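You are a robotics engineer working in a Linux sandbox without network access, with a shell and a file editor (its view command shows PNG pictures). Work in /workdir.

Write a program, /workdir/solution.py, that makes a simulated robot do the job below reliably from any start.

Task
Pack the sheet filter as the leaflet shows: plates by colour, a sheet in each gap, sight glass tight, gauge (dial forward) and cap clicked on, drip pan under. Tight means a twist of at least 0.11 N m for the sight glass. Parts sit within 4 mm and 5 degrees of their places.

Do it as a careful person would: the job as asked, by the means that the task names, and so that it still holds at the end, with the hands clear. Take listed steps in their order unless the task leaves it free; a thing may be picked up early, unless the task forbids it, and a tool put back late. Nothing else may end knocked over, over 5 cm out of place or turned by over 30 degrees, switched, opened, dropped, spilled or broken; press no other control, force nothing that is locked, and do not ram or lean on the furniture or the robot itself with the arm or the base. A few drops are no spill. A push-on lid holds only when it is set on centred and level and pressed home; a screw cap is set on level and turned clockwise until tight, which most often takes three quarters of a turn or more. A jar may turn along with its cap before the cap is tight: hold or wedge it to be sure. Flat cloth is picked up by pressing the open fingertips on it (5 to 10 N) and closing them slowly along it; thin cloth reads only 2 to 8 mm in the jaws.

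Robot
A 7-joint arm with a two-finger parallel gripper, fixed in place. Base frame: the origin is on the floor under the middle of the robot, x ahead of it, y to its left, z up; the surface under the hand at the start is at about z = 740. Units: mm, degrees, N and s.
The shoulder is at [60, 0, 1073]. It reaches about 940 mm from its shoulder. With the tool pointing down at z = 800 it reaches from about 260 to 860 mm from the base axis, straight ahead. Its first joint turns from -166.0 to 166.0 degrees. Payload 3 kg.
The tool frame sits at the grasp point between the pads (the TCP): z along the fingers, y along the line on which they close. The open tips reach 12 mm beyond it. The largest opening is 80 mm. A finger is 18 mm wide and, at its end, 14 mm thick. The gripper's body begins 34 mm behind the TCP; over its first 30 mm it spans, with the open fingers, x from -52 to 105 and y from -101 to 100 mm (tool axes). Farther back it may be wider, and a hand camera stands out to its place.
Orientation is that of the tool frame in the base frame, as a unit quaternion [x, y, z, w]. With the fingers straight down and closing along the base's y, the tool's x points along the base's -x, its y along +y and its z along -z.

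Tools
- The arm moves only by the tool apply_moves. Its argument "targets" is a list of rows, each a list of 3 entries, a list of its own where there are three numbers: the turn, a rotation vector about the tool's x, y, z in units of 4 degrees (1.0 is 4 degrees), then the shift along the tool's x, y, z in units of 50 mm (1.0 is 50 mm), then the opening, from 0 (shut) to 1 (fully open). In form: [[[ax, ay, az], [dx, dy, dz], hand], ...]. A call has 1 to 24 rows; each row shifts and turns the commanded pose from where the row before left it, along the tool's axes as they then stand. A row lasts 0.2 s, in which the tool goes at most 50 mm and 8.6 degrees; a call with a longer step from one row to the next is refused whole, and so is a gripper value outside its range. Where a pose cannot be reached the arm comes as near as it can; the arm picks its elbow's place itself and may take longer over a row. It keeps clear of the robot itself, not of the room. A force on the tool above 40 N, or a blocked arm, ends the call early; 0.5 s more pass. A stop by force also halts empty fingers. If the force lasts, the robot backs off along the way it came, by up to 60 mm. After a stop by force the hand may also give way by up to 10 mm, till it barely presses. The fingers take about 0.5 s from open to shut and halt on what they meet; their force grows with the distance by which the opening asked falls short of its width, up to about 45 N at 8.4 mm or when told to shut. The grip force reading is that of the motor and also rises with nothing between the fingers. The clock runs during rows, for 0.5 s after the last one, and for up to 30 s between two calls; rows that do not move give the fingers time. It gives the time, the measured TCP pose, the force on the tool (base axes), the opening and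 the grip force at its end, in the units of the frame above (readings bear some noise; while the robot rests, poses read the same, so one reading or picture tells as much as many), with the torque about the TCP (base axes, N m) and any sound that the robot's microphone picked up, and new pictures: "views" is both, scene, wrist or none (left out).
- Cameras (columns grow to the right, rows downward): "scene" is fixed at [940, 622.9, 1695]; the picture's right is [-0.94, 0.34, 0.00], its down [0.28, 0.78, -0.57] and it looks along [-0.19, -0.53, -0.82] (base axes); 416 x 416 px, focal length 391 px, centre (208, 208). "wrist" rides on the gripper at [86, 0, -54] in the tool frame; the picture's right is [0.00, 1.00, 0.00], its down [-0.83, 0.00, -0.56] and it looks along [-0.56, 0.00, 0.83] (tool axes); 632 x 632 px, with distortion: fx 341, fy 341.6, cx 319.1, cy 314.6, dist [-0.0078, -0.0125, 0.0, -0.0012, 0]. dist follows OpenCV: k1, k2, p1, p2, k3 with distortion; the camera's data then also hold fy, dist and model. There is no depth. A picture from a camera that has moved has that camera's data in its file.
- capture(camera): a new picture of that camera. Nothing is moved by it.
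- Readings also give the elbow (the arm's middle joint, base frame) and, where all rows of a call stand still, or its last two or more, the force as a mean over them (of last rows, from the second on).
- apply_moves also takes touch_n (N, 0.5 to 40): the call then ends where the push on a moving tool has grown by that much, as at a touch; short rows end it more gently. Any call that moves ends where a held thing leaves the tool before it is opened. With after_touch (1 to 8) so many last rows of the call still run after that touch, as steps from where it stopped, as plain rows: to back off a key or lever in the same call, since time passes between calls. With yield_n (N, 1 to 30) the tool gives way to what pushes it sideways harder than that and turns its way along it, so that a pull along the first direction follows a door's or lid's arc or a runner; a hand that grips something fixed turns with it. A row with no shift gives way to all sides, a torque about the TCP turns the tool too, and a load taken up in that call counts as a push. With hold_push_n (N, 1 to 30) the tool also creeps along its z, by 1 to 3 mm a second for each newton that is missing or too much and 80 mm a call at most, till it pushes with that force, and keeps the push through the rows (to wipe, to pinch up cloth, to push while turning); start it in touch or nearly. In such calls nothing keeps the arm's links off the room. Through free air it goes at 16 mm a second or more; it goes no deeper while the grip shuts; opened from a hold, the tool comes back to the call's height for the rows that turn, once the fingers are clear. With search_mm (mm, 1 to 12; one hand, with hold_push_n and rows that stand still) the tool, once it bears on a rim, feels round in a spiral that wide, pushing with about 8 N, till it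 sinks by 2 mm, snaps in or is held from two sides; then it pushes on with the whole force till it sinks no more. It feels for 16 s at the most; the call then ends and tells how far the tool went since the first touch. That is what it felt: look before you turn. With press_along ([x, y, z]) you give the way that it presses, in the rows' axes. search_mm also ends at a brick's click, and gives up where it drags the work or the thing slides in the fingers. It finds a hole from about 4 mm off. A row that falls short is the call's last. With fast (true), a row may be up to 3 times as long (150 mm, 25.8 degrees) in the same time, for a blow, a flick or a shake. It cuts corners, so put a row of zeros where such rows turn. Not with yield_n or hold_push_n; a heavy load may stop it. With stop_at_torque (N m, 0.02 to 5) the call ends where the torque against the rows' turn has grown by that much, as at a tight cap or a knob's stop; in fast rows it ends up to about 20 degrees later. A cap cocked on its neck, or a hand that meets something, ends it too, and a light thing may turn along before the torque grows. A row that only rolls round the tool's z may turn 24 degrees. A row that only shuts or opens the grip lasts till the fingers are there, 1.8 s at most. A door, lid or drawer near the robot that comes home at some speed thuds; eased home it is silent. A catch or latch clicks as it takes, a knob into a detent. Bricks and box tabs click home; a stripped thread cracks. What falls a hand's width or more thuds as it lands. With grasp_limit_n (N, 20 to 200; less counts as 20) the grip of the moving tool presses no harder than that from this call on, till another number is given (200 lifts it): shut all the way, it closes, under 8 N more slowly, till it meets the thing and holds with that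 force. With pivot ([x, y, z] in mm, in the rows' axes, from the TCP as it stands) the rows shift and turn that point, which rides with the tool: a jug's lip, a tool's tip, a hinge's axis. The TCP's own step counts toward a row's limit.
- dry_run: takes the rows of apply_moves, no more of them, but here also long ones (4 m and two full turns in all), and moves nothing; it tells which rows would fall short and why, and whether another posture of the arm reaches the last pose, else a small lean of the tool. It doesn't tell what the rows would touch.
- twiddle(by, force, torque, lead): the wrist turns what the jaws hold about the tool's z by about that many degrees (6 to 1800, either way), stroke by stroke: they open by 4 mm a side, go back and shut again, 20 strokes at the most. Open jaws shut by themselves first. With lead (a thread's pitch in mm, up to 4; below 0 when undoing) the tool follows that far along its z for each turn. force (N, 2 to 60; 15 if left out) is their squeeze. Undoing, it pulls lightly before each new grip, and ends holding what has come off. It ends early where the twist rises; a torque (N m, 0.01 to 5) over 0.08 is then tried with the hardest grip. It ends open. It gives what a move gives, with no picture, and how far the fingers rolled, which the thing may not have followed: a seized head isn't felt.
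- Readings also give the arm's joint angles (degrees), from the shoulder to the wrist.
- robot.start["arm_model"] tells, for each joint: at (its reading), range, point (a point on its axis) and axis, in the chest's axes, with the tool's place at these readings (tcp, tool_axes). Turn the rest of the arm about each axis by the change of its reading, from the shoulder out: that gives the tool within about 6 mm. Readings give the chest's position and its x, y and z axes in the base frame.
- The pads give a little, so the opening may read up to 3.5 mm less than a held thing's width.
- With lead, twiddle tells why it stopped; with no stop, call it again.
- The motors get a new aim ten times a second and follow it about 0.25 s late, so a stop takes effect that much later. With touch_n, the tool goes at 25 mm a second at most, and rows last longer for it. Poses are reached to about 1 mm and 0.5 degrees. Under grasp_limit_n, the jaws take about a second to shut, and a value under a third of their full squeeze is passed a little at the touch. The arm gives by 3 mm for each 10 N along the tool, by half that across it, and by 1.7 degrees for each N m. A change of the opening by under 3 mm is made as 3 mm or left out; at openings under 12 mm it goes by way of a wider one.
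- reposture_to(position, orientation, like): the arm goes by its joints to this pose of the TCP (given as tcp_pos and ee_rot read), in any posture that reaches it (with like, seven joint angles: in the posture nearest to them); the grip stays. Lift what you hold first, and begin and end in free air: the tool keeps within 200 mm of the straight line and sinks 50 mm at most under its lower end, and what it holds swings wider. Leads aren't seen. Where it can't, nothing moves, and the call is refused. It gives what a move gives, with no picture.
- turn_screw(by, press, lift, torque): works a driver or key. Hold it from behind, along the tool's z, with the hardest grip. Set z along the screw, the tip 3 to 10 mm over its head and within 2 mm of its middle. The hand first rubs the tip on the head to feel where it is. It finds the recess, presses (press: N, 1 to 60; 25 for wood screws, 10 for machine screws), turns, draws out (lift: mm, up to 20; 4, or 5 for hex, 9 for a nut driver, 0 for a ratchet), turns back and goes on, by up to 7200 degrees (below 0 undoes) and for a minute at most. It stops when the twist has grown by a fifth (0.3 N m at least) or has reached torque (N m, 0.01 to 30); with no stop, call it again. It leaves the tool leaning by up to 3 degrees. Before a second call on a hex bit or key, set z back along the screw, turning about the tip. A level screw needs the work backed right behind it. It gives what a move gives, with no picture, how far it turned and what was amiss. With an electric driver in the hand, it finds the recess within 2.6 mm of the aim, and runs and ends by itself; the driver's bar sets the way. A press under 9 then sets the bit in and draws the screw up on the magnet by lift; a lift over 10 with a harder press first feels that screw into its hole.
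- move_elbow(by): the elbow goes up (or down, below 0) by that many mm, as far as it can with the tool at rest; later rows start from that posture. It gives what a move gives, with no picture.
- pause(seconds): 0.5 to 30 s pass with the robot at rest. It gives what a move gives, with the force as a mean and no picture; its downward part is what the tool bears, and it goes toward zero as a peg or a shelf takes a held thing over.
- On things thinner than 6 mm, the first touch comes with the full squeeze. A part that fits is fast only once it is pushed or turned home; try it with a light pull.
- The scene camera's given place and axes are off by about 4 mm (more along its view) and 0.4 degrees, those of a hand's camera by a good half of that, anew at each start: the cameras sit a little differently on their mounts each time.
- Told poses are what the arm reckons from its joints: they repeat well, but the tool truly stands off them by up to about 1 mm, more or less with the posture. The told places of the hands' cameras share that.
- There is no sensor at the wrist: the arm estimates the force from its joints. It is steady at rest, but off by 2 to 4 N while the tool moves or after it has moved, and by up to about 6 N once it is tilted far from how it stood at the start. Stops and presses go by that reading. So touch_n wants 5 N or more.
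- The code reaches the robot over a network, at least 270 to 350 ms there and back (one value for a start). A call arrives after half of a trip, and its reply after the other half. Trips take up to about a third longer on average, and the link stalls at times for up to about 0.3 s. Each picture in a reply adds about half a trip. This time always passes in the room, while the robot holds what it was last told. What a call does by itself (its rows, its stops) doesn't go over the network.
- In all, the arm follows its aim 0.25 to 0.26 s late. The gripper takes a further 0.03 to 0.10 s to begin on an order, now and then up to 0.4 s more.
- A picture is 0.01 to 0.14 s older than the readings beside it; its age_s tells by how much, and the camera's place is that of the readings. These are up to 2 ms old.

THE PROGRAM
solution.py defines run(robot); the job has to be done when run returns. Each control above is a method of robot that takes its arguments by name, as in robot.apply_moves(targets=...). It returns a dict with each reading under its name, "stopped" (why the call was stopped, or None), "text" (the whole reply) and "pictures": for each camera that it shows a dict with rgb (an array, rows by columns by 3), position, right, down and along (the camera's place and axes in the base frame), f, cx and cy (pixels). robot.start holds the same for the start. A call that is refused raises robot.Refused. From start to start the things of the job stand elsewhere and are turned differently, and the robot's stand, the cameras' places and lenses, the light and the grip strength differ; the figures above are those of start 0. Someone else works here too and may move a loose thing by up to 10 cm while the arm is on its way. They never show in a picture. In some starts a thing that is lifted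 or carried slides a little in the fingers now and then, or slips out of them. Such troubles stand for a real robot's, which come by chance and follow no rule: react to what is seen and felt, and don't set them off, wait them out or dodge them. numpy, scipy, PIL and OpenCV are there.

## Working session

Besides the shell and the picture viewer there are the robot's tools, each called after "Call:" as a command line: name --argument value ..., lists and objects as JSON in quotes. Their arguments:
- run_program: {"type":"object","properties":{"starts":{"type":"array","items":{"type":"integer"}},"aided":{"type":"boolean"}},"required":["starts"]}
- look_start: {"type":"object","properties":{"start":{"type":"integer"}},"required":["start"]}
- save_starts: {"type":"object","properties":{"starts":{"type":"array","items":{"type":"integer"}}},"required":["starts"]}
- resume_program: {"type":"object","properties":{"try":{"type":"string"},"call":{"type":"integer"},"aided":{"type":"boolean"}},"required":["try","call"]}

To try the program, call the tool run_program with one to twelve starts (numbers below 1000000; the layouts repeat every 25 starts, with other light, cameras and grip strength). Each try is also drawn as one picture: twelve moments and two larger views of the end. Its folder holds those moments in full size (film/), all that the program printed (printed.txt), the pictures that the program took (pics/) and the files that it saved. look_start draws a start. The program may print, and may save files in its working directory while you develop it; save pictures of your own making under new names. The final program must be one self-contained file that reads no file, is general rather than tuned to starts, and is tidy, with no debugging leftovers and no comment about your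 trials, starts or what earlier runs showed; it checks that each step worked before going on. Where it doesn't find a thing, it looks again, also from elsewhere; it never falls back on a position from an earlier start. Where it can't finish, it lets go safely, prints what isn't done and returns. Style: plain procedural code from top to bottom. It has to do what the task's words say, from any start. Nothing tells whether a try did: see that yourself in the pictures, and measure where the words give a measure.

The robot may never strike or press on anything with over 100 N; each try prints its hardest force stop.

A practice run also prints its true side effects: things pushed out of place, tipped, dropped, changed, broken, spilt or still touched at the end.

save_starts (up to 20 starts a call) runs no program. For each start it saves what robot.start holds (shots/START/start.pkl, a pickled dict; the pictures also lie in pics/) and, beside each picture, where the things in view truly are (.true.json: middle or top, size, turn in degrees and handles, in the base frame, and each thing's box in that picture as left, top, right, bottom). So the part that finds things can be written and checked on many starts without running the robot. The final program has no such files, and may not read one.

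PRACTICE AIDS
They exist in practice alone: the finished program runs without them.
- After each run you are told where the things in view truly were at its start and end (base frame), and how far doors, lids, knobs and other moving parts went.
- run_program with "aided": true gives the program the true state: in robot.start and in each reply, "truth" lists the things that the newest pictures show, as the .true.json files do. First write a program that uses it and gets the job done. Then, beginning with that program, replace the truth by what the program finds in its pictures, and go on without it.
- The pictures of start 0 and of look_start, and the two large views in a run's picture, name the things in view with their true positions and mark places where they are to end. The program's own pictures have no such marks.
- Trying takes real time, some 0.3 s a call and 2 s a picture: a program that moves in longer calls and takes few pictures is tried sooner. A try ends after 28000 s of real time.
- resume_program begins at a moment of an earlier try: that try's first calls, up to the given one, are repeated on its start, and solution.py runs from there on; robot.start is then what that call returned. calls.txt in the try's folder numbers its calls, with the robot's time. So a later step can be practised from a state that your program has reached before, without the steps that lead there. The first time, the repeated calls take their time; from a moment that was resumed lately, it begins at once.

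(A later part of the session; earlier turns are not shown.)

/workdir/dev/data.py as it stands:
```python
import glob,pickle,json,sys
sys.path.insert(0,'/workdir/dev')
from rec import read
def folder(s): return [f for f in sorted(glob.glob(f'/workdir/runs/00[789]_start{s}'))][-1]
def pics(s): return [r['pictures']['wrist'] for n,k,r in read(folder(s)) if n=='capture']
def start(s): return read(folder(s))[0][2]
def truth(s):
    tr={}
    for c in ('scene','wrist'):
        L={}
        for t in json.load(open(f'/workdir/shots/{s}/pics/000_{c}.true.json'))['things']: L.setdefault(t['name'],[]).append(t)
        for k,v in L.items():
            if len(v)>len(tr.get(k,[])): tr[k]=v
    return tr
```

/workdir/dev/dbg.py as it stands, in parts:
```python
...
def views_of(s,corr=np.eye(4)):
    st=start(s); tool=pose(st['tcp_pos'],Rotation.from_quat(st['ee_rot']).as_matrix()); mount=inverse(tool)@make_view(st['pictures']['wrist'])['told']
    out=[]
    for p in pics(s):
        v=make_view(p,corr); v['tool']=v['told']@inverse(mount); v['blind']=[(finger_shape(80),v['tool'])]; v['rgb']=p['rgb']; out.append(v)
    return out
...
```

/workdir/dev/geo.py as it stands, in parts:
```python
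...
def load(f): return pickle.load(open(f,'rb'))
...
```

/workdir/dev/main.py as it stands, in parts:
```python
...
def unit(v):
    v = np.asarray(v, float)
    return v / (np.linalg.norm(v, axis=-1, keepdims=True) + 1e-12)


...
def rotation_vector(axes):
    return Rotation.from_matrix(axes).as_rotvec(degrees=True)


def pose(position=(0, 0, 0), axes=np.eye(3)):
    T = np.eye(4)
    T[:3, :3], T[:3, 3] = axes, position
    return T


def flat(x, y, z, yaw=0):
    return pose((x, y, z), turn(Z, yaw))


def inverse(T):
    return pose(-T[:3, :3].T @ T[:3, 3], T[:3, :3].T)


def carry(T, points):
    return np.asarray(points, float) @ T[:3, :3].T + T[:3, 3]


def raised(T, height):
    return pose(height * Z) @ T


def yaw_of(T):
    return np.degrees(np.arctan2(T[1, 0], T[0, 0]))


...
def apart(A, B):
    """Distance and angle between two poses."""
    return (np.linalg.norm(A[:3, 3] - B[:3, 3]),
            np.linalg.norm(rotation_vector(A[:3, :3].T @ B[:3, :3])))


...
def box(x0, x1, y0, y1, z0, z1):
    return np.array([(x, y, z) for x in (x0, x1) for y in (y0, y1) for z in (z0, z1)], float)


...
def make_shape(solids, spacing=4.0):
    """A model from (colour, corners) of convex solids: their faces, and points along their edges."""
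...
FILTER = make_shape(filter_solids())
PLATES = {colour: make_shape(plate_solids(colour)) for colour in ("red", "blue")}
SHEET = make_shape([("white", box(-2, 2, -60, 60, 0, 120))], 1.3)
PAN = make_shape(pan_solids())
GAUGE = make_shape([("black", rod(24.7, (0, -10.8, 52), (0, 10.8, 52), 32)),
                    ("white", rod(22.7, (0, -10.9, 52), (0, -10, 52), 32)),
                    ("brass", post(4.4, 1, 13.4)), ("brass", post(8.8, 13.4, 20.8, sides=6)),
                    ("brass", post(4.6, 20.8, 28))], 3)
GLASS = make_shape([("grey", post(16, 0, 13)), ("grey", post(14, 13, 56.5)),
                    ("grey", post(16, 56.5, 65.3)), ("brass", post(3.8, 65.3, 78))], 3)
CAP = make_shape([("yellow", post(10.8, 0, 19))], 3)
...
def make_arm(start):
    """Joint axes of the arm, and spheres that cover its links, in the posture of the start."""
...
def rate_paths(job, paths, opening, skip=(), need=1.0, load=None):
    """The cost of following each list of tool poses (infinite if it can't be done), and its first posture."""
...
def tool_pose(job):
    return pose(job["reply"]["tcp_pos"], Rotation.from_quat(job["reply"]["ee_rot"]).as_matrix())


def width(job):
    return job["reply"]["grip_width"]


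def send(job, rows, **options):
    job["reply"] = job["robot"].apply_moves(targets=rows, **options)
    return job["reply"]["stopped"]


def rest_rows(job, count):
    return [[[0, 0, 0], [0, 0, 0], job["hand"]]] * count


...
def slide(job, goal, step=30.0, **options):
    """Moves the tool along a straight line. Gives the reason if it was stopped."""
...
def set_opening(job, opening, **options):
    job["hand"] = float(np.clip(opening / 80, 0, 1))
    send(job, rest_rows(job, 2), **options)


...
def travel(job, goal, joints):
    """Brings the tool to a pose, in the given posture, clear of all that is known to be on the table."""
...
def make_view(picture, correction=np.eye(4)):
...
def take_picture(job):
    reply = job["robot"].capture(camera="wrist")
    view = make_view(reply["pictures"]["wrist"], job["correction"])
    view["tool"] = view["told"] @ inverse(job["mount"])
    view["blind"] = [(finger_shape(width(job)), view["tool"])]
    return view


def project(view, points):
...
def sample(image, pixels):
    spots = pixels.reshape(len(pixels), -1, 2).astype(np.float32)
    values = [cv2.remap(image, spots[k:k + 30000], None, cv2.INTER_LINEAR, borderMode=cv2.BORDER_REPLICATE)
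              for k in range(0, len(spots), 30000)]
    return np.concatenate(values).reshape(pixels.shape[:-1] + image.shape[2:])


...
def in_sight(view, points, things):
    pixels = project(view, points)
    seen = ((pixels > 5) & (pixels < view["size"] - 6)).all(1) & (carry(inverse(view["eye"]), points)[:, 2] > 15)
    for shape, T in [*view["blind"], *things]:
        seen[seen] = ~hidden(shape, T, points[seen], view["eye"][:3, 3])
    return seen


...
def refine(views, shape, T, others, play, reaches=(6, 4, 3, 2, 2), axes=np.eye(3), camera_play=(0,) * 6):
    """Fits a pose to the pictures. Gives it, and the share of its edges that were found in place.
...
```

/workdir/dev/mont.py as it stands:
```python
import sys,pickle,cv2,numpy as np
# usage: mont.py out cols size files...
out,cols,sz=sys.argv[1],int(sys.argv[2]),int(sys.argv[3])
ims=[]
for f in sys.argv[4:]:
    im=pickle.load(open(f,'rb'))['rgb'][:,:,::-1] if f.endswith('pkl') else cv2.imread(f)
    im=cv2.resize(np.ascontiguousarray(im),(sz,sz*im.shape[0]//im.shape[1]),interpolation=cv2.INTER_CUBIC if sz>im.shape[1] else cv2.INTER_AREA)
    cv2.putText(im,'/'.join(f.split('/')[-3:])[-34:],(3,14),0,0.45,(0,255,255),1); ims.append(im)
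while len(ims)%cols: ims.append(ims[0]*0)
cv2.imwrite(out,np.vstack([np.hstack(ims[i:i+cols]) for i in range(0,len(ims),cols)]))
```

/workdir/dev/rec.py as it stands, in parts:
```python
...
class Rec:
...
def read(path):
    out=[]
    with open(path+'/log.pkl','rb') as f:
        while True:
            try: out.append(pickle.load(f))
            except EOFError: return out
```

View /workdir/view/a.png

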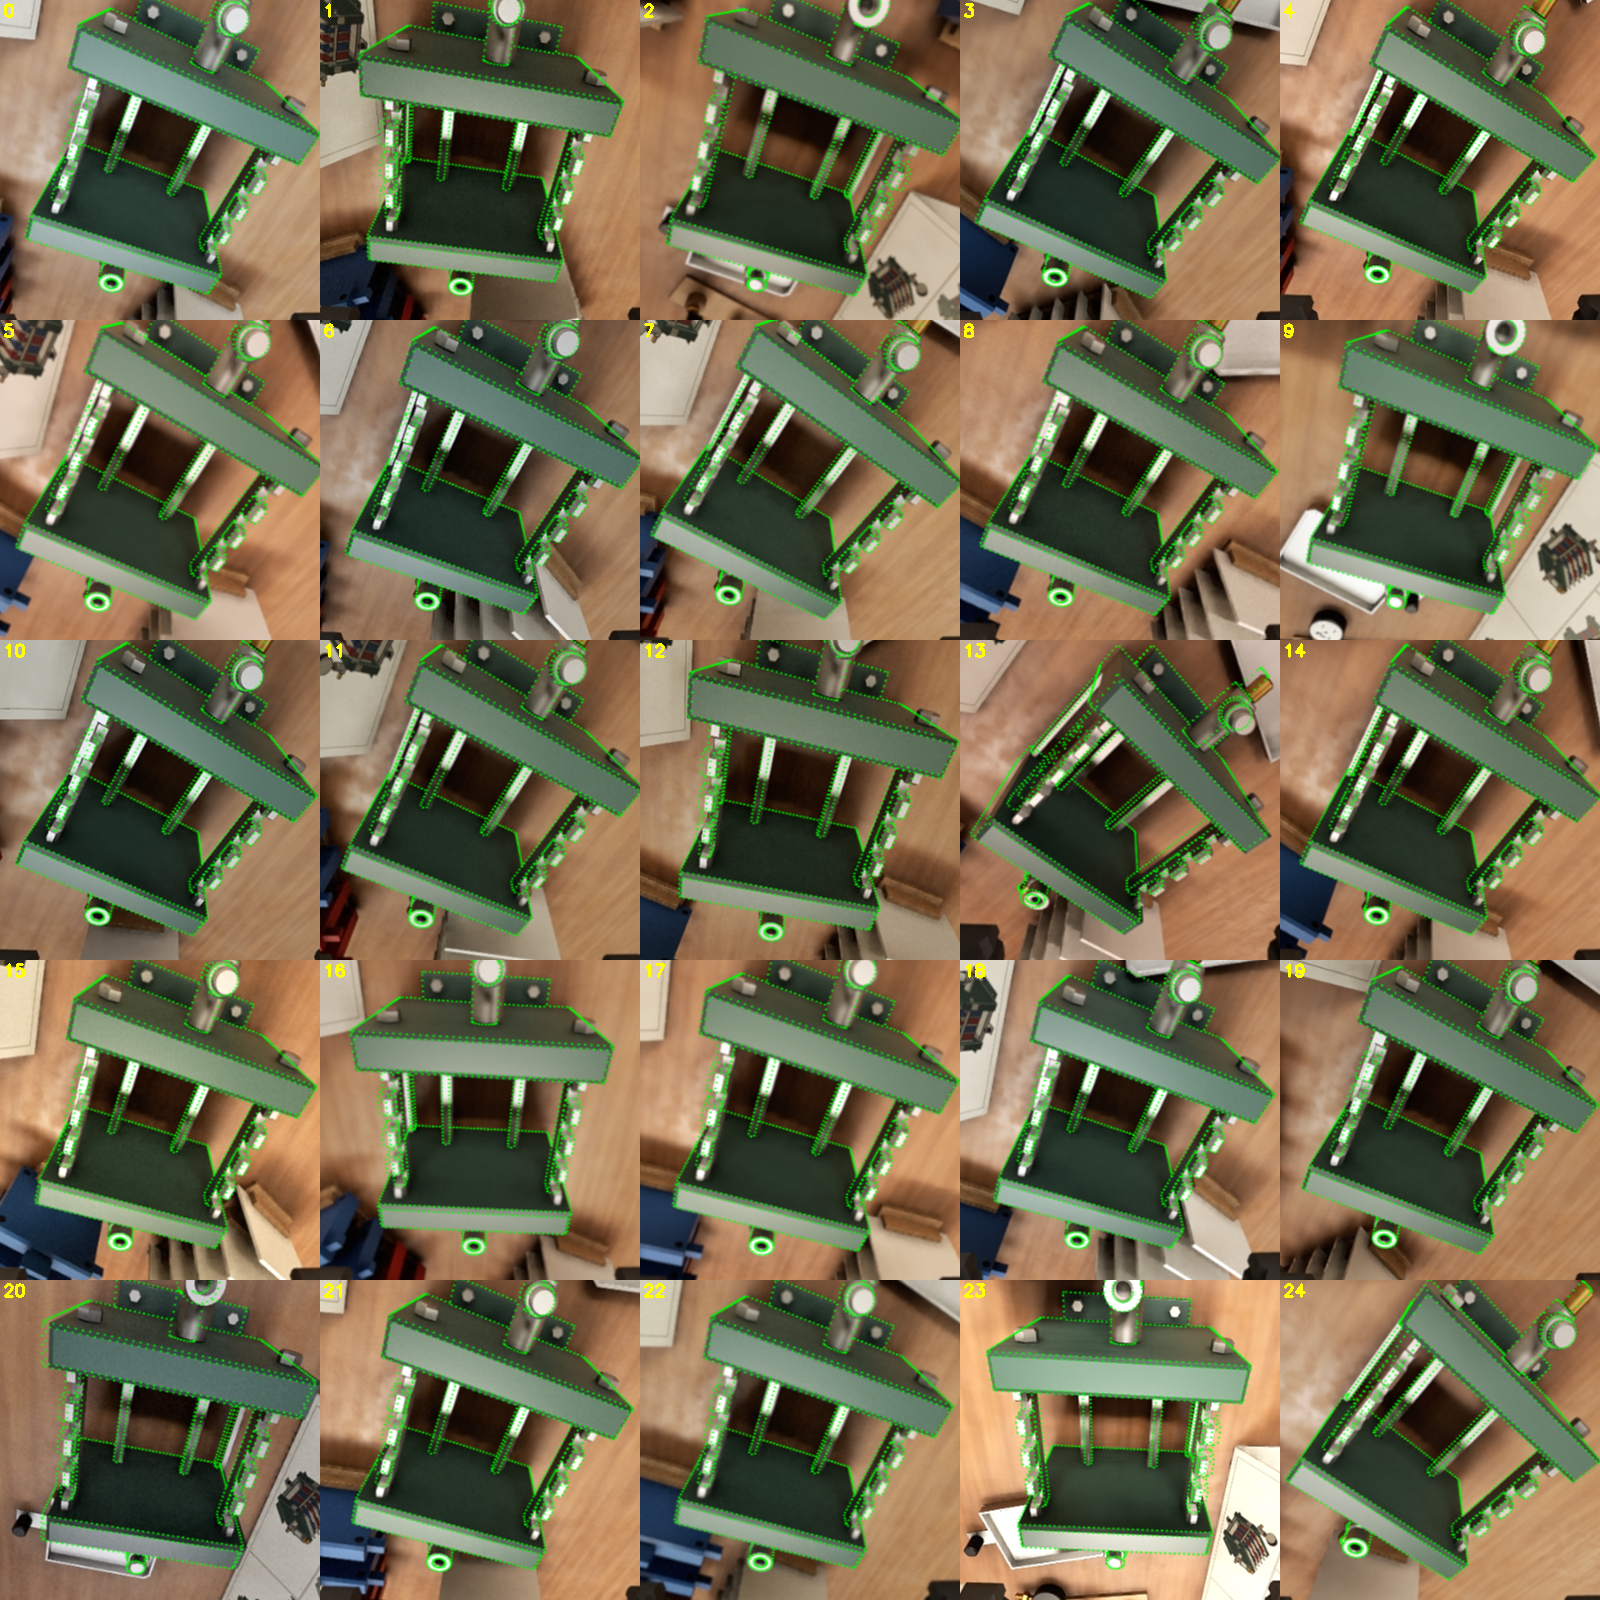

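```bash
cd /workdir; cat > /tmp/t.py <<'E'
import sys,time; sys.path.insert(0,'/workdir/dev')
from dbg import *
F=pickle.load(open('dev/frames2.pkl','rb'))
for s in (13,20):
    V=views_of(s); best=(0,)
    for dx in (0,-8,8):
      for dy in (0,-8,8):
        T,q=refine(V[:3],FILTER,pose((dx,dy,0))@F[s][0],[],(30,30,0,0,0,10),(12,9,6,4,3))
        if q>best[0]: best=(q,T)
    T,q=refine(V[:3],FILTER,best[1],[],(10,10,0,0,0,5),(6,5,4,3,2,2,2),camera_play=(2,2,2,.4,.4,.4)); F[s]=(T,inverse(V[0]['told'])@V[0]['eye']); print(s,q,T[:3,3],yaw_of(T))
pickle.dump(F,open('dev/frames2.pkl','wb'))
G={}
for s in range(25):
    T,c=F[s]; V=views_of(s,c); tr=truth(s); th={'filter':(FILTER,T)}
    for n,col in (('inlet plate','red'),('outlet plate','blue')):
        for i,t in enumerate(tr.get(n,[])): th[f'{col}{i}']=(PLATES[col],flat(*t['centre'][:2],750,t['yaw']))
    for i,t in enumerate(tr.get('filter sheet',[])): th[f'sheet{i}']=(SHEET,flat(*t['centre'][:2],750,t['yaw']))
    t=tr['drip pan'][0]; th['pan']=(PAN,flat(*t['centre'][:2],740,t['yaw']))
    if 'pressure gauge' in tr and tr['pressure gauge'][0]['tilt']==0: t=tr['pressure gauge'][0]; th['gauge']=(GAUGE,flat(*t['centre'][:2],752,t['yaw']))
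    if 'sight glass' in tr and tr['sight glass'][0]['tilt']==0: t=tr['sight glass'][0]; th['glass']=(GLASS,flat(*t['centre'][:2],748,t['yaw']))
    if 'vent cap' in tr: t=tr['vent cap'][0]; th['cap']=(CAP,flat(*t['centre'][:2],748,t['yaw']))
    out=[]
    for n,(sh,T0) in list(th.items())[1:]:
        T1,q=refine(V[3:],sh,T0,[v for k,v in th.items() if k!=n],(5,5,0,0,0,3),(4,3,2,2))
        th[n]=(sh,T1); out.append(f'{n}:{q:.2f},{apart(T0,T1)[0]:.1f}')
    print(s,*out); G[s]={k:v[1] for k,v in th.items()}
pickle.dump(G,open('dev/gt.pkl','wb'))
E
python3 /tmp/t.py
```

```text
13 0.4890266722575121 [536.44821626 238.21849997 740.        ] 89.92339929193236
20 0.727683911262482 [661.02571824 -34.63176868 740.        ] -90.15269557239
0 red0:0.86,0.8 red1:0.91,0.2 blue0:0.95,0.8 blue1:0.86,0.2 sheet0:0.75,1.2 sheet1:0.84,1.1 sheet2:0.91,1.6 sheet3:0.81,1.5 sheet4:0.82,1.4 pan:0.93,0.7 gauge:0.81,1.2 cap:0.94,0.7
1 red0:0.88,0.7 red1:0.81,0.4 blue0:0.91,0.1 blue1:0.95,0.8 sheet0:0.88,0.1 sheet1:0.84,0.1 sheet2:0.87,1.0 sheet3:0.79,1.1 sheet4:0.83,0.8 pan:0.86,0.3 glass:0.87,0.3 cap:0.87,0.5
2 red0:0.71,0.7 red1:0.62,1.1 blue0:0.67,1.9 blue1:0.61,1.5 sheet0:0.81,1.6 sheet1:0.97,0.9 sheet2:0.72,1.3 sheet3:0.69,1.7 sheet4:0.93,1.5 pan:0.82,0.3 gauge:0.90,0.8 cap:0.76,1.1
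3 red0:0.86,0.9 red1:0.91,0.2 blue0:0.96,0.8 blue1:0.95,0.2 sheet0:0.94,0.9 sheet1:0.88,0.4 sheet2:0.85,0.6 sheet3:0.84,0.8 sheet4:0.90,0.8 pan:0.83,0.7 gauge:0.79,0.8 cap:0.71,0.6
4 red0:0.90,0.9 red1:0.83,0.6 blue0:0.92,0.7 blue1:0.84,0.8 sheet0:0.83,1.7 sheet1:0.89,1.2 sheet2:0.88,1.6 sheet3:0.96,1.0 sheet4:0.84,1.7 pan:0.86,0.2 gauge:0.81,0.9 glass:0.86,0.8 cap:0.74,1.3
5 red0:0.87,0.5 red1:0.80,0.2 blue0:0.76,1.0 blue1:0.76,0.6 sheet0:0.81,1.2 sheet1:0.89,0.6 sheet2:0.97,0.7 sheet3:0.87,1.5 sheet4:0.80,1.0 pan:0.88,1.4 gauge:0.68,0.7 glass:0.85,0.9 cap:0.78,1.1
6 red0:0.86,0.8 red1:0.87,0.1 blue0:0.88,0.8 blue1:0.83,2.4 sheet0:0.88,0.5 sheet1:0.88,0.6 sheet2:0.80,1.2 sheet3:0.88,0.4 sheet4:0.87,0.8 pan:0.82,0.8 gauge:0.81,1.1 glass:0.90,1.1 cap:0.85,0.9
7 red0:0.88,0.5 red1:0.89,0.5 blue0:0.90,0.7 blue1:0.89,0.4 sheet0:0.83,0.1 sheet1:0.76,0.6 sheet2:0.83,0.4 sheet3:0.81,1.0 sheet4:0.94,0.5 pan:0.93,0.8 gauge:0.87,0.4 cap:0.87,0.9
8 red0:0.88,1.3 red1:0.87,1.9 blue0:0.92,1.3 blue1:0.81,1.3 sheet0:0.86,1.8 sheet1:0.83,1.7 sheet2:0.79,1.7 sheet3:0.74,1.5 sheet4:0.76,1.7 pan:0.79,1.1 gauge:0.81,2.1 cap:0.89,1.5
9 red0:0.77,1.1 red1:0.72,0.5 blue0:0.73,0.6 blue1:0.72,1.1 sheet0:0.78,0.7 sheet1:0.91,0.3 sheet2:0.99,0.8 sheet3:0.72,1.0 sheet4:0.67,1.4 pan:0.84,0.2 cap:0.64,1.3
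10 red0:0.96,0.5 red1:0.91,0.6 blue0:0.82,0.8 blue1:0.97,1.2 sheet0:0.88,0.4 sheet1:0.85,0.4 sheet2:0.88,0.4 sheet3:0.83,0.4 sheet4:0.85,0.3 pan:0.90,0.2 gauge:0.84,0.5 glass:0.87,0.9 cap:0.94,0.6
11 red0:0.90,0.4 red1:0.94,0.4 blue0:0.83,0.3 blue1:0.88,0.3 sheet0:0.78,1.0 sheet1:0.83,0.7 sheet2:0.86,1.1 sheet3:0.99,0.1 sheet4:0.91,1.0 pan:0.92,0.3 glass:0.84,0.9 cap:0.80,1.1
12 red0:0.94,1.2 red1:0.85,0.8 blue0:0.92,0.8 blue1:0.97,0.6 sheet0:0.81,2.6 sheet1:0.94,1.8 sheet2:0.82,0.1 sheet3:0.83,0.5 sheet4:0.92,0.1 pan:0.83,1.4 gauge:0.83,0.6 glass:0.92,0.6 cap:0.95,0.7
13 red0:0.84,3.5 red1:0.81,3.5 blue0:0.60,1.6 blue1:0.51,2.1 sheet0:0.65,2.7 sheet1:0.75,1.6 sheet2:0.64,2.2 sheet3:0.59,1.2 sheet4:0.74,3.7 pan:0.62,1.5 gauge:0.63,4.3 cap:0.69,4.2
14 red0:0.87,1.1 red1:0.93,0.7 blue0:0.90,0.4 blue1:0.85,0.6 sheet0:0.79,2.1 sheet1:0.82,2.1 sheet2:0.88,3.0 sheet3:0.85,4.1 sheet4:0.82,3.7 pan:0.85,2.0 glass:0.80,1.7 cap:0.92,1.3
15 red0:0.87,0.8 red1:0.91,0.9 blue0:0.94,0.9 blue1:0.87,1.1 sheet0:0.79,0.5 sheet1:0.79,0.3 sheet2:0.80,0.5 sheet3:0.75,1.1 sheet4:0.73,1.3 pan:0.90,1.2 gauge:0.74,0.5 glass:0.83,1.5 cap:0.85,2.2
16 red0:0.80,0.8 red1:0.78,1.0 blue0:0.91,0.5 blue1:0.83,1.3 sheet0:0.68,2.4 sheet1:0.70,2.8 sheet2:0.84,2.7 sheet3:0.99,0.8 sheet4:0.90,0.6 pan:0.89,0.7 gauge:0.66,1.2 glass:0.84,0.9 cap:0.74,1.4
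17 red0:0.83,1.0 red1:0.80,0.7 blue0:0.91,1.0 blue1:0.81,0.9 sheet0:0.77,3.0 sheet1:0.86,2.7 sheet2:0.97,2.5 sheet3:0.90,2.2 sheet4:0.73,2.4 pan:0.88,1.4 gauge:0.71,1.1 cap:0.73,0.8
18 red0:0.93,1.1 red1:0.80,1.5 blue0:0.85,0.5 blue1:0.94,0.9 sheet0:0.86,1.7 sheet1:0.79,1.0 sheet2:0.73,1.6 sheet3:0.82,1.2 sheet4:0.78,1.8 pan:0.78,0.8 glass:0.83,0.6 cap:0.72,0.4
19 red0:0.88,0.9 red1:0.82,1.1 blue0:0.74,1.2 blue1:0.88,1.1 sheet0:0.72,0.5 sheet1:0.98,0.7 sheet2:1.00,0.5 sheet3:0.87,0.9 sheet4:0.83,0.6 pan:0.88,0.8 glass:0.89,0.1 cap:0.89,1.6
20 red0:0.91,1.0 red1:0.87,0.9 blue0:0.78,0.9 blue1:0.85,0.8 sheet0:0.81,1.0 sheet1:0.85,1.9 sheet2:1.00,2.1 sheet3:0.73,3.2 sheet4:0.74,1.4 pan:0.82,0.5 gauge:0.86,1.2 glass:0.90,1.6 cap:0.93,1.3
21 red0:0.87,0.7 red1:0.89,0.8 blue0:0.97,0.2 blue1:0.86,1.3 sheet0:0.80,2.3 sheet1:0.81,1.5 sheet2:0.76,1.8 sheet3:0.77,2.2 sheet4:0.92,4.0 pan:0.89,2.0 gauge:0.82,3.1 cap:0.93,0.8
22 red0:0.85,0.9 red1:0.76,1.0 blue0:0.82,0.7 blue1:0.75,0.5 sheet0:0.75,1.8 sheet1:0.71,1.6 sheet2:0.90,1.9 sheet3:0.96,1.6 sheet4:0.84,0.8 pan:0.84,1.4 gauge:0.66,1.1 cap:0.76,0.7
23 red0:0.86,1.9 red1:0.77,1.7 blue0:0.77,1.9 blue1:0.77,1.3 sheet0:0.85,1.0 sheet1:1.00,0.9 sheet2:0.91,1.3 sheet3:0.80,1.4 sheet4:0.83,1.5 pan:0.83,0.6 glass:0.84,0.3 cap:0.82,1.0
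24 red0:0.86,1.4 red1:0.86,1.1 blue0:0.95,1.1 blue1:0.92,0.8 sheet0:0.76,2.2 sheet1:0.77,1.6 sheet2:0.82,1.5 sheet3:0.95,1.6 sheet4:0.99,0.8 pan:0.90,2.0 gauge:0.81,2.1 cap:0.88,1.2
```

```bash
cd /workdir; cat > /tmp/t.py <<'E'
import sys,time; sys.path.insert(0,'/workdir/dev')
from dbg import *
F=pickle.load(open('dev/frames2.pkl','rb'))
for n,k,r in read(folder(13))[1:]:
    if isinstance(r,str): print(n,r); continue
    print(n,r.get('t'),k.get('position') and np.round(k['position'],1),r.get('tcp_pos'),r.get('stopped'),r.get('joint angles'), r['pictures']['wrist'].get('age_s') if n=='capture' else '')
for s in range(25):
    V=views_of(s,F[s][1]); T,q=refine(V,FILTER,F[s][0],[],(10,10,0,0,0,5),(5,4,3,2,2,2),camera_play=(2,2,2,.4,.4,.4)); c=inverse(V[0]['told'])@V[0]['eye']
    print(s,round(q,2),T[:3,3].round(1),round(yaw_of(T),2),c[:3,3].round(2),rotation_vector(c[:3,:3]).round(2),[ (lambda r:(round(float(r[1]),2),round(float(apart(r[0],T)[0]),1)))(refine([v],FILTER,T,[],(10,10,0,0,0,5),(8,5,3,2))) for v in V])
E
python3 /tmp/t.py
```

```text
reposture_to 2.2 [ 490.6  242.4 1077.8] [490.4, 242.2, 1077.4] None [30.0, -6.4, -0.6, 123.9, -0.3, 67.8, 0.2] 
capture None None None None None 0.029
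reposture_to 5.8 [ 493.2  284.8 1037.8] [493.4, 284.8, 1037.3] None [28.3, -2.8, 4.8, 127.1, 0.9, 55.7, 78.3] 
capture None None None None None 0.03
reposture_to 9.4 [ 511.8  254.  1110. ] [511.5, 254.0, 1110.2] None [29.6, -10.9, -0.2, 127.2, -0.1, 55.7, 0.1] 
reposture_to 12.4 [ 528.   222.3 1037.8] [527.6, 222.3, 1038.2] None [31.2, -3.0, -5.6, 127.3, -0.9, 55.7, -78.3] 
capture None None None None None 0.033
reposture_to 15.9 [ 464.2   -1.4 1143.9] [464.3, -1.8, 1144.0] None [0.6, -23.1, -0.8, 130.4, -0.2, 80.0, 0.4] 
capture None None None None None 0.02
reposture_to 19.9 [ 479.7  501.6 1122.9] [480.7, 500.5, 1122.9] None [48.5, 23.0, 1.9, 78.0, -0.7, 86.1, 0.4] 
capture None None None None None 0.027
reposture_to 23.1 [ 474.9  610.4 1049.4] [475.8, 609.9, 1049.6] None [56.2, 37.7, -0.7, 66.7, 0.5, 75.8, 64.8] 
capture None None None None None 0.044
0 0.72 [688.3  85.1 740. ] 89.94 [ 2.48 -0.56  2.22] [-0.11  0.02  0.02] [(0.71, 0.3), (0.75, 0.1), (0.7, 0.2), (0.7, 0.3), (0.69, 0.1), (0.75, 0.5)]
1 0.7 [638.6 -65.2 740. ] 89.97 [-0.86 -0.75  0.84] [-0.15 -0.08 -0.06] [(0.69, 0.0), (0.73, 0.1), (0.72, 0.1), (0.67, 0.3), (0.7, 0.4), (0.74, 0.5)]
2 0.63 [661.7  65.6 740. ] -89.96 [-1.31 -1.35  0.49] [-0.09 -0.17 -0.15] [(0.61, 0.1), (0.69, 0.0), (0.66, 0.0), (0.59, 0.1), (0.59, 0.2), (0.0, 0.0)]
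3 0.71 [537.8 134.9 740. ] 89.94 [0.88 0.16 2.25] [ 0.07  0.01 -0.03] [(0.68, 0.1), (0.75, 0.1), (0.73, 0.1), (0.7, 0.4), (0.69, 0.2), (0.76, 0.2)]
4 0.72 [588.5 134.6 740. ] 89.94 [-1.53  1.7  -0.76] [ 0.13 -0.03  0.05] [(0.69, 0.1), (0.77, 0.0), (0.7, 0.1), (0.71, 0.2), (0.72, 0.3), (0.79, 0.1)]
5 0.67 [ 546.5 -284.5  740. ] 45.0 [-1.96  0.16  1.42] [-0.06  0.11  0.16] [(0.65, 0.2), (0.74, 0.0), (0.69, 0.0), (0.65, 0.2), (0.62, 0.5), (0.68, 0.3)]
6 0.72 [537.3  84.8 740. ] 89.98 [-1.77  0.81 -0.76] [-0.09  0.15  0.19] [(0.7, 0.3), (0.76, 0.1), (0.73, 0.1), (0.71, 0.4), (0.7, 0.3), (0.8, 0.2)]
7 0.72 [ 581.9 -249.6  740. ] 44.97 [-1.02 -0.17  0.21] [-0.16 -0.04  0.1 ] [(0.68, 0.0), (0.77, 0.2), (0.72, 0.0), (0.71, 0.1), (0.71, 0.0), (0.77, 0.4)]
8 0.68 [639.1 135.8 740. ] 90.02 [-1.13  1.73 -0.59] [ 0.06 -0.16 -0.18] [(0.67, 0.1), (0.76, 0.1), (0.7, 0.2), (0.68, 0.3), (0.63, 0.3), (0.72, 0.5)]
9 0.64 [662.4  64.8 740. ] -89.99 [0.42 0.21 0.77] [0.12 0.03 0.14] [(0.64, 0.3), (0.65, 0.0), (0.7, 0.1), (0.63, 0.2), (0.62, 0.1), (0.5, 1.9)]
10 0.73 [587.8 134.6 740. ] 89.92 [-1.03 -0.9   2.88] [-0.16  0.01  0.21] [(0.71, 0.2), (0.78, 0.0), (0.71, 0.0), (0.74, 0.1), (0.74, 0.2), (0.78, 0.2)]
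11 0.7 [ 617.4 -356.   740. ] 44.99 [ 1.2  -1.59  0.71] [-0.23 -0.18 -0.12] [(0.7, 0.1), (0.74, 0.1), (0.72, 0.1), (0.71, 0.3), (0.66, 0.1), (0.67, 0.2)]
12 0.71 [ 476.  -426.7  740. ] 44.95 [ 0.45 -0.43 -0.14] [-0.04 -0.05 -0.02] [(0.71, 0.0), (0.72, 0.1), (0.76, 0.1), (0.71, 0.3), (0.67, 0.1), (0.71, 0.8)]
13 0.69 [538.7 234.9 740. ] 89.91 [-4.05  1.17  2.63] [ 0.12 -0.16 -0.09] [(0.68, 0.1), (0.69, 0.1), (0.69, 0.3), (0.74, 0.2), (0.69, 0.3), (0.75, 0.4)]
14 0.7 [ 545.7 -285.2  740. ] 44.87 [-1.77 -1.6   1.05] [-0.3  -0.04 -0.07] [(0.72, 0.0), (0.72, 0.0), (0.7, 0.1), (0.68, 0.1), (0.66, 0.2), (0.76, 0.2)]
15 0.69 [638.3  36.  740. ] 90.07 [-1.12 -2.21 -1.78] [ 0.11  0.02 -0.14] [(0.72, 0.3), (0.74, 0.1), (0.69, 0.1), (0.69, 0.5), (0.64, 0.1), (0.75, 0.2)]
16 0.66 [ 587.4 -115.4  740. ] 89.94 [ 1.05 -0.89 -2.68] [-0.28 -0.13  0.06] [(0.63, 0.2), (0.69, 0.1), (0.73, 0.1), (0.63, 0.0), (0.64, 0.4), (0.69, 0.4)]
17 0.66 [637.9  34.7 740. ] 89.96 [-1.02 -0.98  0.79] [-0.4   0.08 -0.18] [(0.67, 0.2), (0.68, 0.0), (0.66, 0.1), (0.67, 0.1), (0.61, 0.1), (0.7, 0.2)]
18 0.7 [ 475.4 -355.9  740. ] 44.98 [0.66 2.23 0.66] [0.19 0.21 0.15] [(0.71, 0.1), (0.74, 0.1), (0.69, 0.1), (0.67, 0.3), (0.66, 0.1), (0.75, 0.3)]
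19 0.7 [687.7 134.8 740. ] 89.96 [ 0.7  -0.89 -2.89] [-0.03 -0.1   0.  ] [(0.69, 0.2), (0.75, 0.1), (0.72, 0.0), (0.72, 0.2), (0.63, 0.2), (0.75, 0.2)]
20 0.71 [661.1 -34.7 740. ] -90.01 [-3.18 -0.74  7.52] [-0.23 -0.15  0.04] [(0.74, 0.2), (0.73, 0.0), (0.71, 0.0), (0.67, 0.2), (0.67, 0.2), (0.73, 0.9)]
21 0.69 [588.3  34.4 740. ] 89.85 [-1.59 -1.23 -0.27] [-0.05  0.27 -0.23] [(0.68, 0.2), (0.73, 0.0), (0.72, 0.0), (0.68, 0.1), (0.6, 0.1), (0.76, 0.1)]
22 0.64 [ 545.9 -426.7  740. ] 44.96 [ 1.45  1.6  -2.55] [0.19 0.1  0.21] [(0.64, 0.2), (0.7, 0.2), (0.65, 0.1), (0.63, 0.2), (0.59, 0.1), (0.64, 0.4)]
23 0.7 [ 662.3 -134.4  740. ] -90.03 [ 0.29  0.11 -1.36] [-0.09 -0.11  0.33] [(0.7, 0.0), (0.74, 0.1), (0.68, 0.1), (0.72, 0.1), (0.64, 0.1), (0.81, 2.4)]
24 0.72 [538.2 235.5 740. ] 90.04 [ 1.39 -1.14  0.95] [-0.    0.15  0.06] [(0.7, 0.2), (0.72, 0.1), (0.7, 0.1), (0.73, 0.2), (0.73, 0.1), (0.81, 0.5)]
```

```bash
cd /workdir; cat > /tmp/t.py <<'E'
import sys,time; sys.path.insert(0,'/workdir/dev')
from dbg import *
F=pickle.load(open('dev/frames2.pkl','rb')); G=pickle.load(open('dev/gt.pkl','rb'))
def shape_of(n): return dict(fil=FILTER,red=PLATES['red'],blu=PLATES['blue'],she=SHEET,pan=PAN,gau=GAUGE,gla=GLASS,cap=CAP)[n[:3]]
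rng=np.random.default_rng(0)
def surf(shape):
    out=[]
    for col,c in shape['solids']:
        if col is None: continue
        w=rng.dirichlet(np.ones(len(c))*.3,60); out+=[(col,p) for p in w@c]
    return out
S={}
for s in range(25):
    V=views_of(s,F[s][1]); T,q=refine(V,FILTER,F[s][0],[],(10,10,0,0,0,5),(5,4,3,2,2,2),camera_play=(3,3,5,.4,.4,.4)); F[s]=(T,inverse(V[0]['told'])@V[0]['eye'])
    G[s]['filter']=T; th={n:(shape_of(n),T) for n,T in G[s].items()}
    for n,(sh,T0) in list(th.items())[1:]:
        T1,q=refine(V[3:],sh,T0,[v for k,v in th.items() if k!=n],(5,5,0,0,0,3),(4,3,2,2)); th[n]=(sh,T1); G[s][n]=T1
    for v in V[3:]:
        im=v['image']+3; L=np.log(im[:400]).reshape(-1,3); u=L[:,1]-L[:,0]; w=L[:,2]-L[:,1]
        m=(u<-.1)&(u>-.6)&(w<-.08)&(w>-.6)&(im[:400,:,0].ravel()>60); wood=np.median(L[m],0)
        S.setdefault('woodref',[]).append(wood[None])
        S.setdefault('table',[]).append(L[m][::300]-wood)
        for n,(sh,T0) in th.items():
            for col,c in sh['solids']:
                if col is None: continue
                P=carry(T0,(rng.dirichlet(np.ones(len(c))*.3,30)@c-c.mean(0))*.8+c.mean(0))
                rest=make_shape([x for x in sh['solids'] if x[1] is not c and x[0]!=col]) if n in('gauge','glass','pan') else None
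                k=in_sight(v,P,[t for k,t in th.items() if k!=n]+([(rest,T0)] if rest else []))
                if k.any(): S.setdefault(n[:3]+col,[]).append(np.log(sample(im,project(v,P[k])))-wood)
pickle.dump(F,open('dev/frames2.pkl','wb')); pickle.dump(G,open('dev/gt.pkl','wb'))
np.set_printoptions(precision=2,suppress=True)
for k,L in S.items():
    L=np.vstack(L); f=np.c_[L[:,1]-L[:,0],L[:,2]-L[:,1],L.max(1) if k=='woodref' else L[:,1]]
    print(k.ljust(10),len(L),*[n+str(np.percentile(f[:,i],(3,15,50,85,97))) for i,n in enumerate(('G-R','B-G','lum'))])
E
python3 /tmp/t.py
```

```text
woodref    75 G-R[-0.34 -0.32 -0.28 -0.25 -0.21] B-G[-0.38 -0.35 -0.33 -0.28 -0.23] lum[5.08 5.15 5.18 5.2  5.22]
table      41680 G-R[-0.15 -0.06  0.01  0.1   0.17] B-G[-0.15 -0.07  0.    0.1   0.18] lum[-0.74 -0.27  0.    0.16  0.28]
filgrey    5523 G-R[0.05 0.15 0.22 0.27 0.39] B-G[-0.03  0.11  0.22  0.28  0.32] lum[-1.11 -0.42  0.1   0.45  0.59]
filgreen   6579 G-R[0.1  0.34 0.5  0.66 0.81] B-G[-0.15 -0.08  0.02  0.13  0.22] lum[-1.77 -1.49 -1.21 -0.65  0.07]
redred     4481 G-R[-1.71 -1.34 -0.57 -0.21 -0.08] B-G[-0.1   0.07  0.18  0.22  0.26] lum[-2.45 -1.89 -0.55 -0.05  0.12]
blublue    4265 G-R[0.45 0.52 0.59 0.71 0.92] B-G[0.48 0.53 0.59 0.71 0.82] lum[-1.1  -0.61 -0.09  0.06  0.13]
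shewhite   3730 G-R[0.05 0.11 0.18 0.22 0.25] B-G[0.01 0.07 0.16 0.21 0.27] lum[-0.95 -0.49  0.07  0.3   0.51]
pangrey    2482 G-R[0.19 0.22 0.25 0.28 0.3 ] B-G[0.2  0.24 0.28 0.3  0.34] lum[-0.22  0.14  0.39  0.51  0.6 ]
panblack   1560 G-R[-0.16 -0.05  0.12  0.21  0.25] B-G[0.04 0.11 0.2  0.25 0.29] lum[-2.93 -2.71 -1.74 -0.95 -0.68]
gaublack   1080 G-R[-0.34 -0.26 -0.14  0.21  0.26] B-G[-0.31 -0.22 -0.06  0.24  0.28] lum[-2.52 -2.35 -1.98 -0.79 -0.37]
gaubrass   776 G-R[-0.53 -0.4  -0.33 -0.25 -0.18] B-G[-1.08 -0.9  -0.75 -0.56 -0.36] lum[-2.05 -1.54 -1.18 -0.96 -0.74]
capyellow  1500 G-R[0.14 0.16 0.19 0.21 0.28] B-G[-0.48 -0.42 -0.23 -0.04  0.21] lum[0.17 0.42 0.49 0.53 0.55]
glagrey    2151 G-R[-0.02  0.03  0.14  0.25  0.3 ] B-G[-0.09 -0.01  0.11  0.27  0.32] lum[-0.79 -0.63 -0.22  0.4   0.59]
glabrass   840 G-R[-0.2  -0.13 -0.03  0.16  0.28] B-G[-0.96 -0.7  -0.46 -0.03  0.19] lum[-0.68 -0.52 -0.15  0.27  0.51]
gauwhite   7 G-R[0.12 0.12 0.13 0.14 0.14] B-G[0.08 0.08 0.09 0.09 0.09] lum[0.17 0.18 0.19 0.22 0.23]
```

```bash
cd /workdir; cat > dev/harness.py <<'E'
import sys,os,pickle,time
sys.path.insert(0,'/workdir/dev')
from main import *
from rec import Rec
import data
def seeded(robot):
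    robot=Rec(robot); s=int(os.getcwd().split('start')[-1].split('_')[0])%25
    F=pickle.load(open('/workdir/dev/frames2.pkl','rb'))[s]; G=pickle.load(open('/workdir/dev/gt.pkl','rb'))[s]; st=data.start(s)
    job=dict(robot=robot,reply=robot.start,arm=make_arm(st),things={},floor=740,held=None,hand=1.0,correction=F[1])
    job['mount']=inverse(pose(st['tcp_pos'],Rotation.from_quat(st['ee_rot']).as_matrix()))@make_view(st['pictures']['wrist'])['told']
    for n,T in G.items(): job['things'][n]=(dict(fil=FILTER,red=PLATES['red'],blu=PLATES['blue'],she=SHEET,pan=PAN,gau=GAUGE,gla=GLASS,cap=CAP)[n[:3]],T)
    tr=data.truth(s)
    for t in tr.get('leaflet',[]): job['things']['leaflet']=(make_shape([(None,box(-210,210,-96,96,0,265))],50),flat(*t['centre'][:2],740,t['yaw']))
    for i,t in enumerate(tr.get('oak stave',[])): job['things'][f'stave{i}']=(make_shape([(None,box(-14,14,-5,5,0,110))],50),flat(*t['centre'][:2],740,t['yaw']))
    return job
def grip_pose(point, pointing, closing):
    y, z = unit(closing), unit(pointing)
    return pose(point, np.c_[np.cross(y, z), y, z])
def err(job,goal,tag=''):
    d=inverse(goal)@tool_pose(job); print(tag,d[:3,3].round(2),rotation_vector(d[:3,:3]).round(2),job['reply']['ft_force'],job['reply']['stopped'],width(job))
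E
cat > solution.py <<'E'
import sys; sys.path.insert(0,'/workdir/dev')
from harness import *
def run(robot):
    job=seeded(robot); F=job['things']['filter'][1]
    for name,x in (('red0',-39),):
        shape,T=job['things'].pop(name)
        if T[:3,0]@F[:3,0]<0: T=T@flat(0,0,0,180)
        goal=F@flat(x,0,40)
        grips=[grip_pose((0,0,118),-Z,s*X) for s in (1,-1)]
        c1,j1=rate_paths(job,[[raised(T,h)@g for h in (50,0,60,130)] for g in grips],30)
        c2,j2=rate_paths(job,[[raised(goal,h)@g for h in (115,60,0)] for g in grips],14,need=0.3)
        k=np.argmin(c1+c2); g=grips[k]; print(c1,c2)
        set_opening(job,30)
        P=raised(T,50)@g; travel(job,P,j1[k]); err(job,P,'travel')
        for i in range(2): send(job,rest_rows(job,1)); err(job,P,'rest')
        for i in range(3): slide(job,P); err(job,P,'again')
        take_picture(job)
        P=T@g; slide(job,P,10); err(job,P,'down')
        for i in range(2): slide(job,P); err(job,P,'again')
        set_opening(job,0); err(job,P,'shut'); take_picture(job)
        P=raised(T,130)@g; slide(job,P,15); err(job,P,'up'); take_picture(job)
        job['held']=(shape,inverse(g))
        P=raised(goal,115)@g; travel(job,P,j2[k]); err(job,P,'travel')
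        for i in range(2): slide(job,P); err(job,P,'again')
        take_picture(job); job['robot'].capture(camera='scene')
        for h in (80,40,10,-12):
            P=raised(goal,h)@g; slide(job,P,5,touch_n=8); err(job,goal@g,f'in{h}')
        send(job,rest_rows(job,2)); err(job,goal@g,'rest'); take_picture(job)
        set_opening(job,14); err(job,goal@g,'open')
        slide(job,raised(goal,60)@g,15); take_picture(job)
E
```

```text
(no output)
```

Call:
run_program --starts '[4]'

```text
start 4: the program ran to its end; ended at 39 s after 30 calls; force stops 0; side effects: none; picture: runs/010_start4/film.png
truly, at the start (base frame, mm): inlet plate middle [460.0, -162.0, 813.0], turned 107.0 degrees; outlet plate middle [431.0, -66.0, 813.0], turned 107.0 degrees; inlet plate middle [446.0, -114.0, 813.0], turned 107.0 degrees; outlet plate middle [417.0, -18.0, 813.0], turned 107.0 degrees; filter sheet middle [771.0, -141.0, 810.0], turned 96.0 degrees; filter sheet middle [767.0, -104.0, 810.0], turned 96.0 degrees; filter sheet middle [763.0, -66.0, 810.0], turned 96.0 degrees; filter sheet middle [759.0, -28.0, 810.0], turned 96.0 degrees; filter sheet middle [754.0, 10.0, 810.0], turned 96.0 degrees; drip pan middle [618.0, 364.0, 755.0], turned 65.0 degrees; pressure gauge middle [647.0, 499.0, 790.0], turned 86.0 degrees; sight glass middle [570.0, 505.0, 787.0], turned 86.0 degrees; vent cap middle [490.0, 527.0, 757.0], turned 29.0 degrees; plate holder middle [439.0, -90.0, 753.0], turned 107.0 degrees; sheet holder middle [763.0, -66.0, 757.0], turned 96.0 degrees
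truly, at the end (base frame, mm): inlet plate middle [588.0, 96.0, 843.0], turned 90.0 degrees; outlet plate middle [431.0, -66.0, 813.0], turned 107.0 degrees; inlet plate middle [446.0, -114.0, 813.0], turned 107.0 degrees; outlet plate middle [417.0, -18.0, 813.0], turned 107.0 degrees; filter sheet middle [771.0, -141.0, 810.0], turned 96.0 degrees; filter sheet middle [767.0, -104.0, 810.0], turned 96.0 degrees; filter sheet middle [763.0, -66.0, 810.0], turned 96.0 degrees; filter sheet middle [759.0, -28.0, 810.0], turned 96.0 degrees; filter sheet middle [754.0, 10.0, 810.0], turned 96.0 degrees; drip pan middle [618.0, 364.0, 755.0], turned 65.0 degrees; pressure gauge middle [647.0, 499.0, 790.0], turned 86.0 degrees; sight glass middle [570.0, 505.0, 787.0], turned 86.0 degrees; vent cap middle [490.0, 527.0, 757.0], turned 29.0 degrees; sheet holder middle [763.0, -66.0, 757.0], turned 96.0 degrees; plate holder middle [439.0, -90.0, 753.0], turned 107.0 degrees; leaflet middle [353.0, 332.0, 873.0], turned 89.0 degrees
[11.3446606        inf] [27.27297452 27.2729734 ]
travel [-0.45 -0.13 -0.2 ] [ 0.02 -0.11  0.11] [-0.1, 0.3, 0.6] None 29.7
rest [-0.53  0.15 -0.3 ] [ 0.13 -0.1   0.11] [-0.4, 0.2, 0.7] None 29.7
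rest [-0.53  0.15 -0.3 ] [ 0.13 -0.1   0.11] [-0.5, 0.4, 0.6] None 29.7
again [ 1.14 -0.18 -0.  ] [-0.26  0.19  0.11] [-1.6, -0.3, 0.5] None 29.7
again [-0.51 -0.26 -0.2 ] [ 0.24 -0.08 -0.35] [-1.0, 0.0, 0.1] None 29.7
again [0.3  0.51 0.8 ] [ 0.24 -0.08  0.11] [-1.1, -0.3, 0.0] None 29.7
down [-0.13 -0.14 -0.5 ] [-0.26  0.19  0.11] [0.4, -0.1, 1.8] None 29.7
again [-0.06 -0.02  0.5 ] [-0.26  0.19  0.11] [0.0, 0.0, 1.8] None 29.7
again [-0.08  0.39 -0.6 ] [ 0.13 -0.1   0.11] [0.6, -0.1, 0.5] None 29.7
shut [-0.08  0.39 -0.6 ] [ 0.24 -0.08 -0.46] [0.3, 0.0, -0.1] None 6.8
up [ 0.19 -0.15 -0.8 ] [ 0.13 -0.1   0.11] [-1.0, -0.5, 0.0] None 6.8
travel [ 0.36 -0.25  0.5 ] [-0.11 -0.34 -0.29] [-1.5, -0.2, -1.3] None 6.8
again [-0.04 -0.05 -0.6 ] [0.11 0.46 0.29] [-1.2, 0.0, -0.9] None 6.8
again [-0.54  0.55  0.6 ] [ 0.11 -0.23 -0.17] [-0.6, -0.7, -0.3] None 6.8
in80 [ -0.14  -0.25 -80.6 ] [-0.23  0.11  0.4 ] [-0.3, -0.7, -0.5] None 6.8
in40 [  0.06  -0.45 -39.6 ] [-0.11 -0.11 -0.4 ] [0.1, -0.6, -0.6] None 6.8
in10 [ -0.14  -0.05 -10.2 ] [0.11 0.11 0.06] [-0.2, 0.4, -1.4] None 6.8
in-12 [-0.24  0.45 -0.8 ] [0.11 0.11 0.06] [-1.5, -0.3, 1.1] stopped in row 5: the force on the tool changed by as much as was asked; the commanded pose now lies on the row's line, as far along as the tool got 6.8
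rest [-0.24  0.45 -0.8 ] [ 0.11 -0.    0.06] [-1.3, -0.2, 0.5] None 6.8
open [ 0.06  0.25 -0.8 ] [ 0.11 -0.    0.06] [-1.3, -0.2, 0.8] None 13.9
```

```bash
cd /workdir; ls runs/010_start4/pics; python3 dev/mont.py view/a.png 3 500 $(ls runs/010_start4/pics/0*_wrist.png | tail -6); cat runs/010_start4/pics/$(ls runs/010_start4/pics | grep wrist.json | tail -1); tail -12 runs/010_start4/log.txt
```

```text
000_scene.json
000_scene.png
000_wrist.json
000_wrist.png
009_wrist.json
009_wrist.png
015_wrist.json
015_wrist.png
018_wrist.json
018_wrist.png
024_wrist.json
024_wrist.png
025_scene.json
025_scene.png
032_wrist.json
032_wrist.png
036_wrist.json
036_wrist.png
{"position": [502.3, 95.6, 1013.2], "right": [0.0011, 1.0, -0.0021], "down": [0.8266, 0.0002, 0.5627], "along": [0.5627, -0.0024, -0.8266], "f": 341.0, "cx": 319.1, "cy": 314.6, "fy": 341.6, "dist": [-0.0078, -0.0125, 0.0, -0.0012, 0], "model": "radial", "age_s": 0.045}  [19] 24.5 apply n1  [589.0, 96.2, 1012.4] F [-0.6, -0.7, -0.3] w 6.8 31.9 q [1, 2, 9, 125, 0, 53, 11]
  [20] capture wrist
  [21] capture scene
  [22] 27.6 apply n7 {'touch_n': 8} [588.6, 95.4, 978.6] F [-0.3, -0.7, -0.5] w 6.8 31.8 q [1, 5, 9, 127, -1, 48, 11]
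  [23] 30.2 apply n9 {'touch_n': 8} [588.4, 95.2, 937.6] F [0.1, -0.6, -0.6] w 6.8 31.7 q [1, 9, 9, 129, -2, 42, 11]
  [24] 32.2 apply n6 {'touch_n': 8} [588.6, 95.6, 908.2] F [-0.2, 0.4, -1.4] w 6.8 32.0 q [2, 12, 9, 130, -3, 39, 13]
  [25] 34.0 apply n5 {'touch_n': 8} [588.7, 96.1, 898.8] F [-1.5, -0.3, 1.1] w 6.8 32.1 q [2, 13, 9, 130, -3, 37, 13] stopped in row 5: the force on the tool changed by as much as was asked; the commanded pose now lies on the row's line, as far along as the tool got
  [26] 35.2 apply n2  [588.7, 96.1, 898.8] F [-1.3, -0.2, 0.5] w 6.8 32.0 q [2, 13, 9, 130, -3, 37, 13] mean force: [-1.16, -0.31, 0.51]
  [27] capture wrist
  [28] 37.1 apply n2  [588.4, 95.9, 898.8] F [-1.3, -0.2, 0.8] w 13.9 0.1 q [2, 13, 9, 130, -3, 37, 13] mean force: [-1.15, -0.19, 0.63]
  [29] 38.7 apply n4  [587.6, 95.2, 958.4] F [-0.8, 0.8, 1.2] w 13.9 0.1 q [1, 7, 9, 128, -2, 45, 12]
  [30] capture wrist
```

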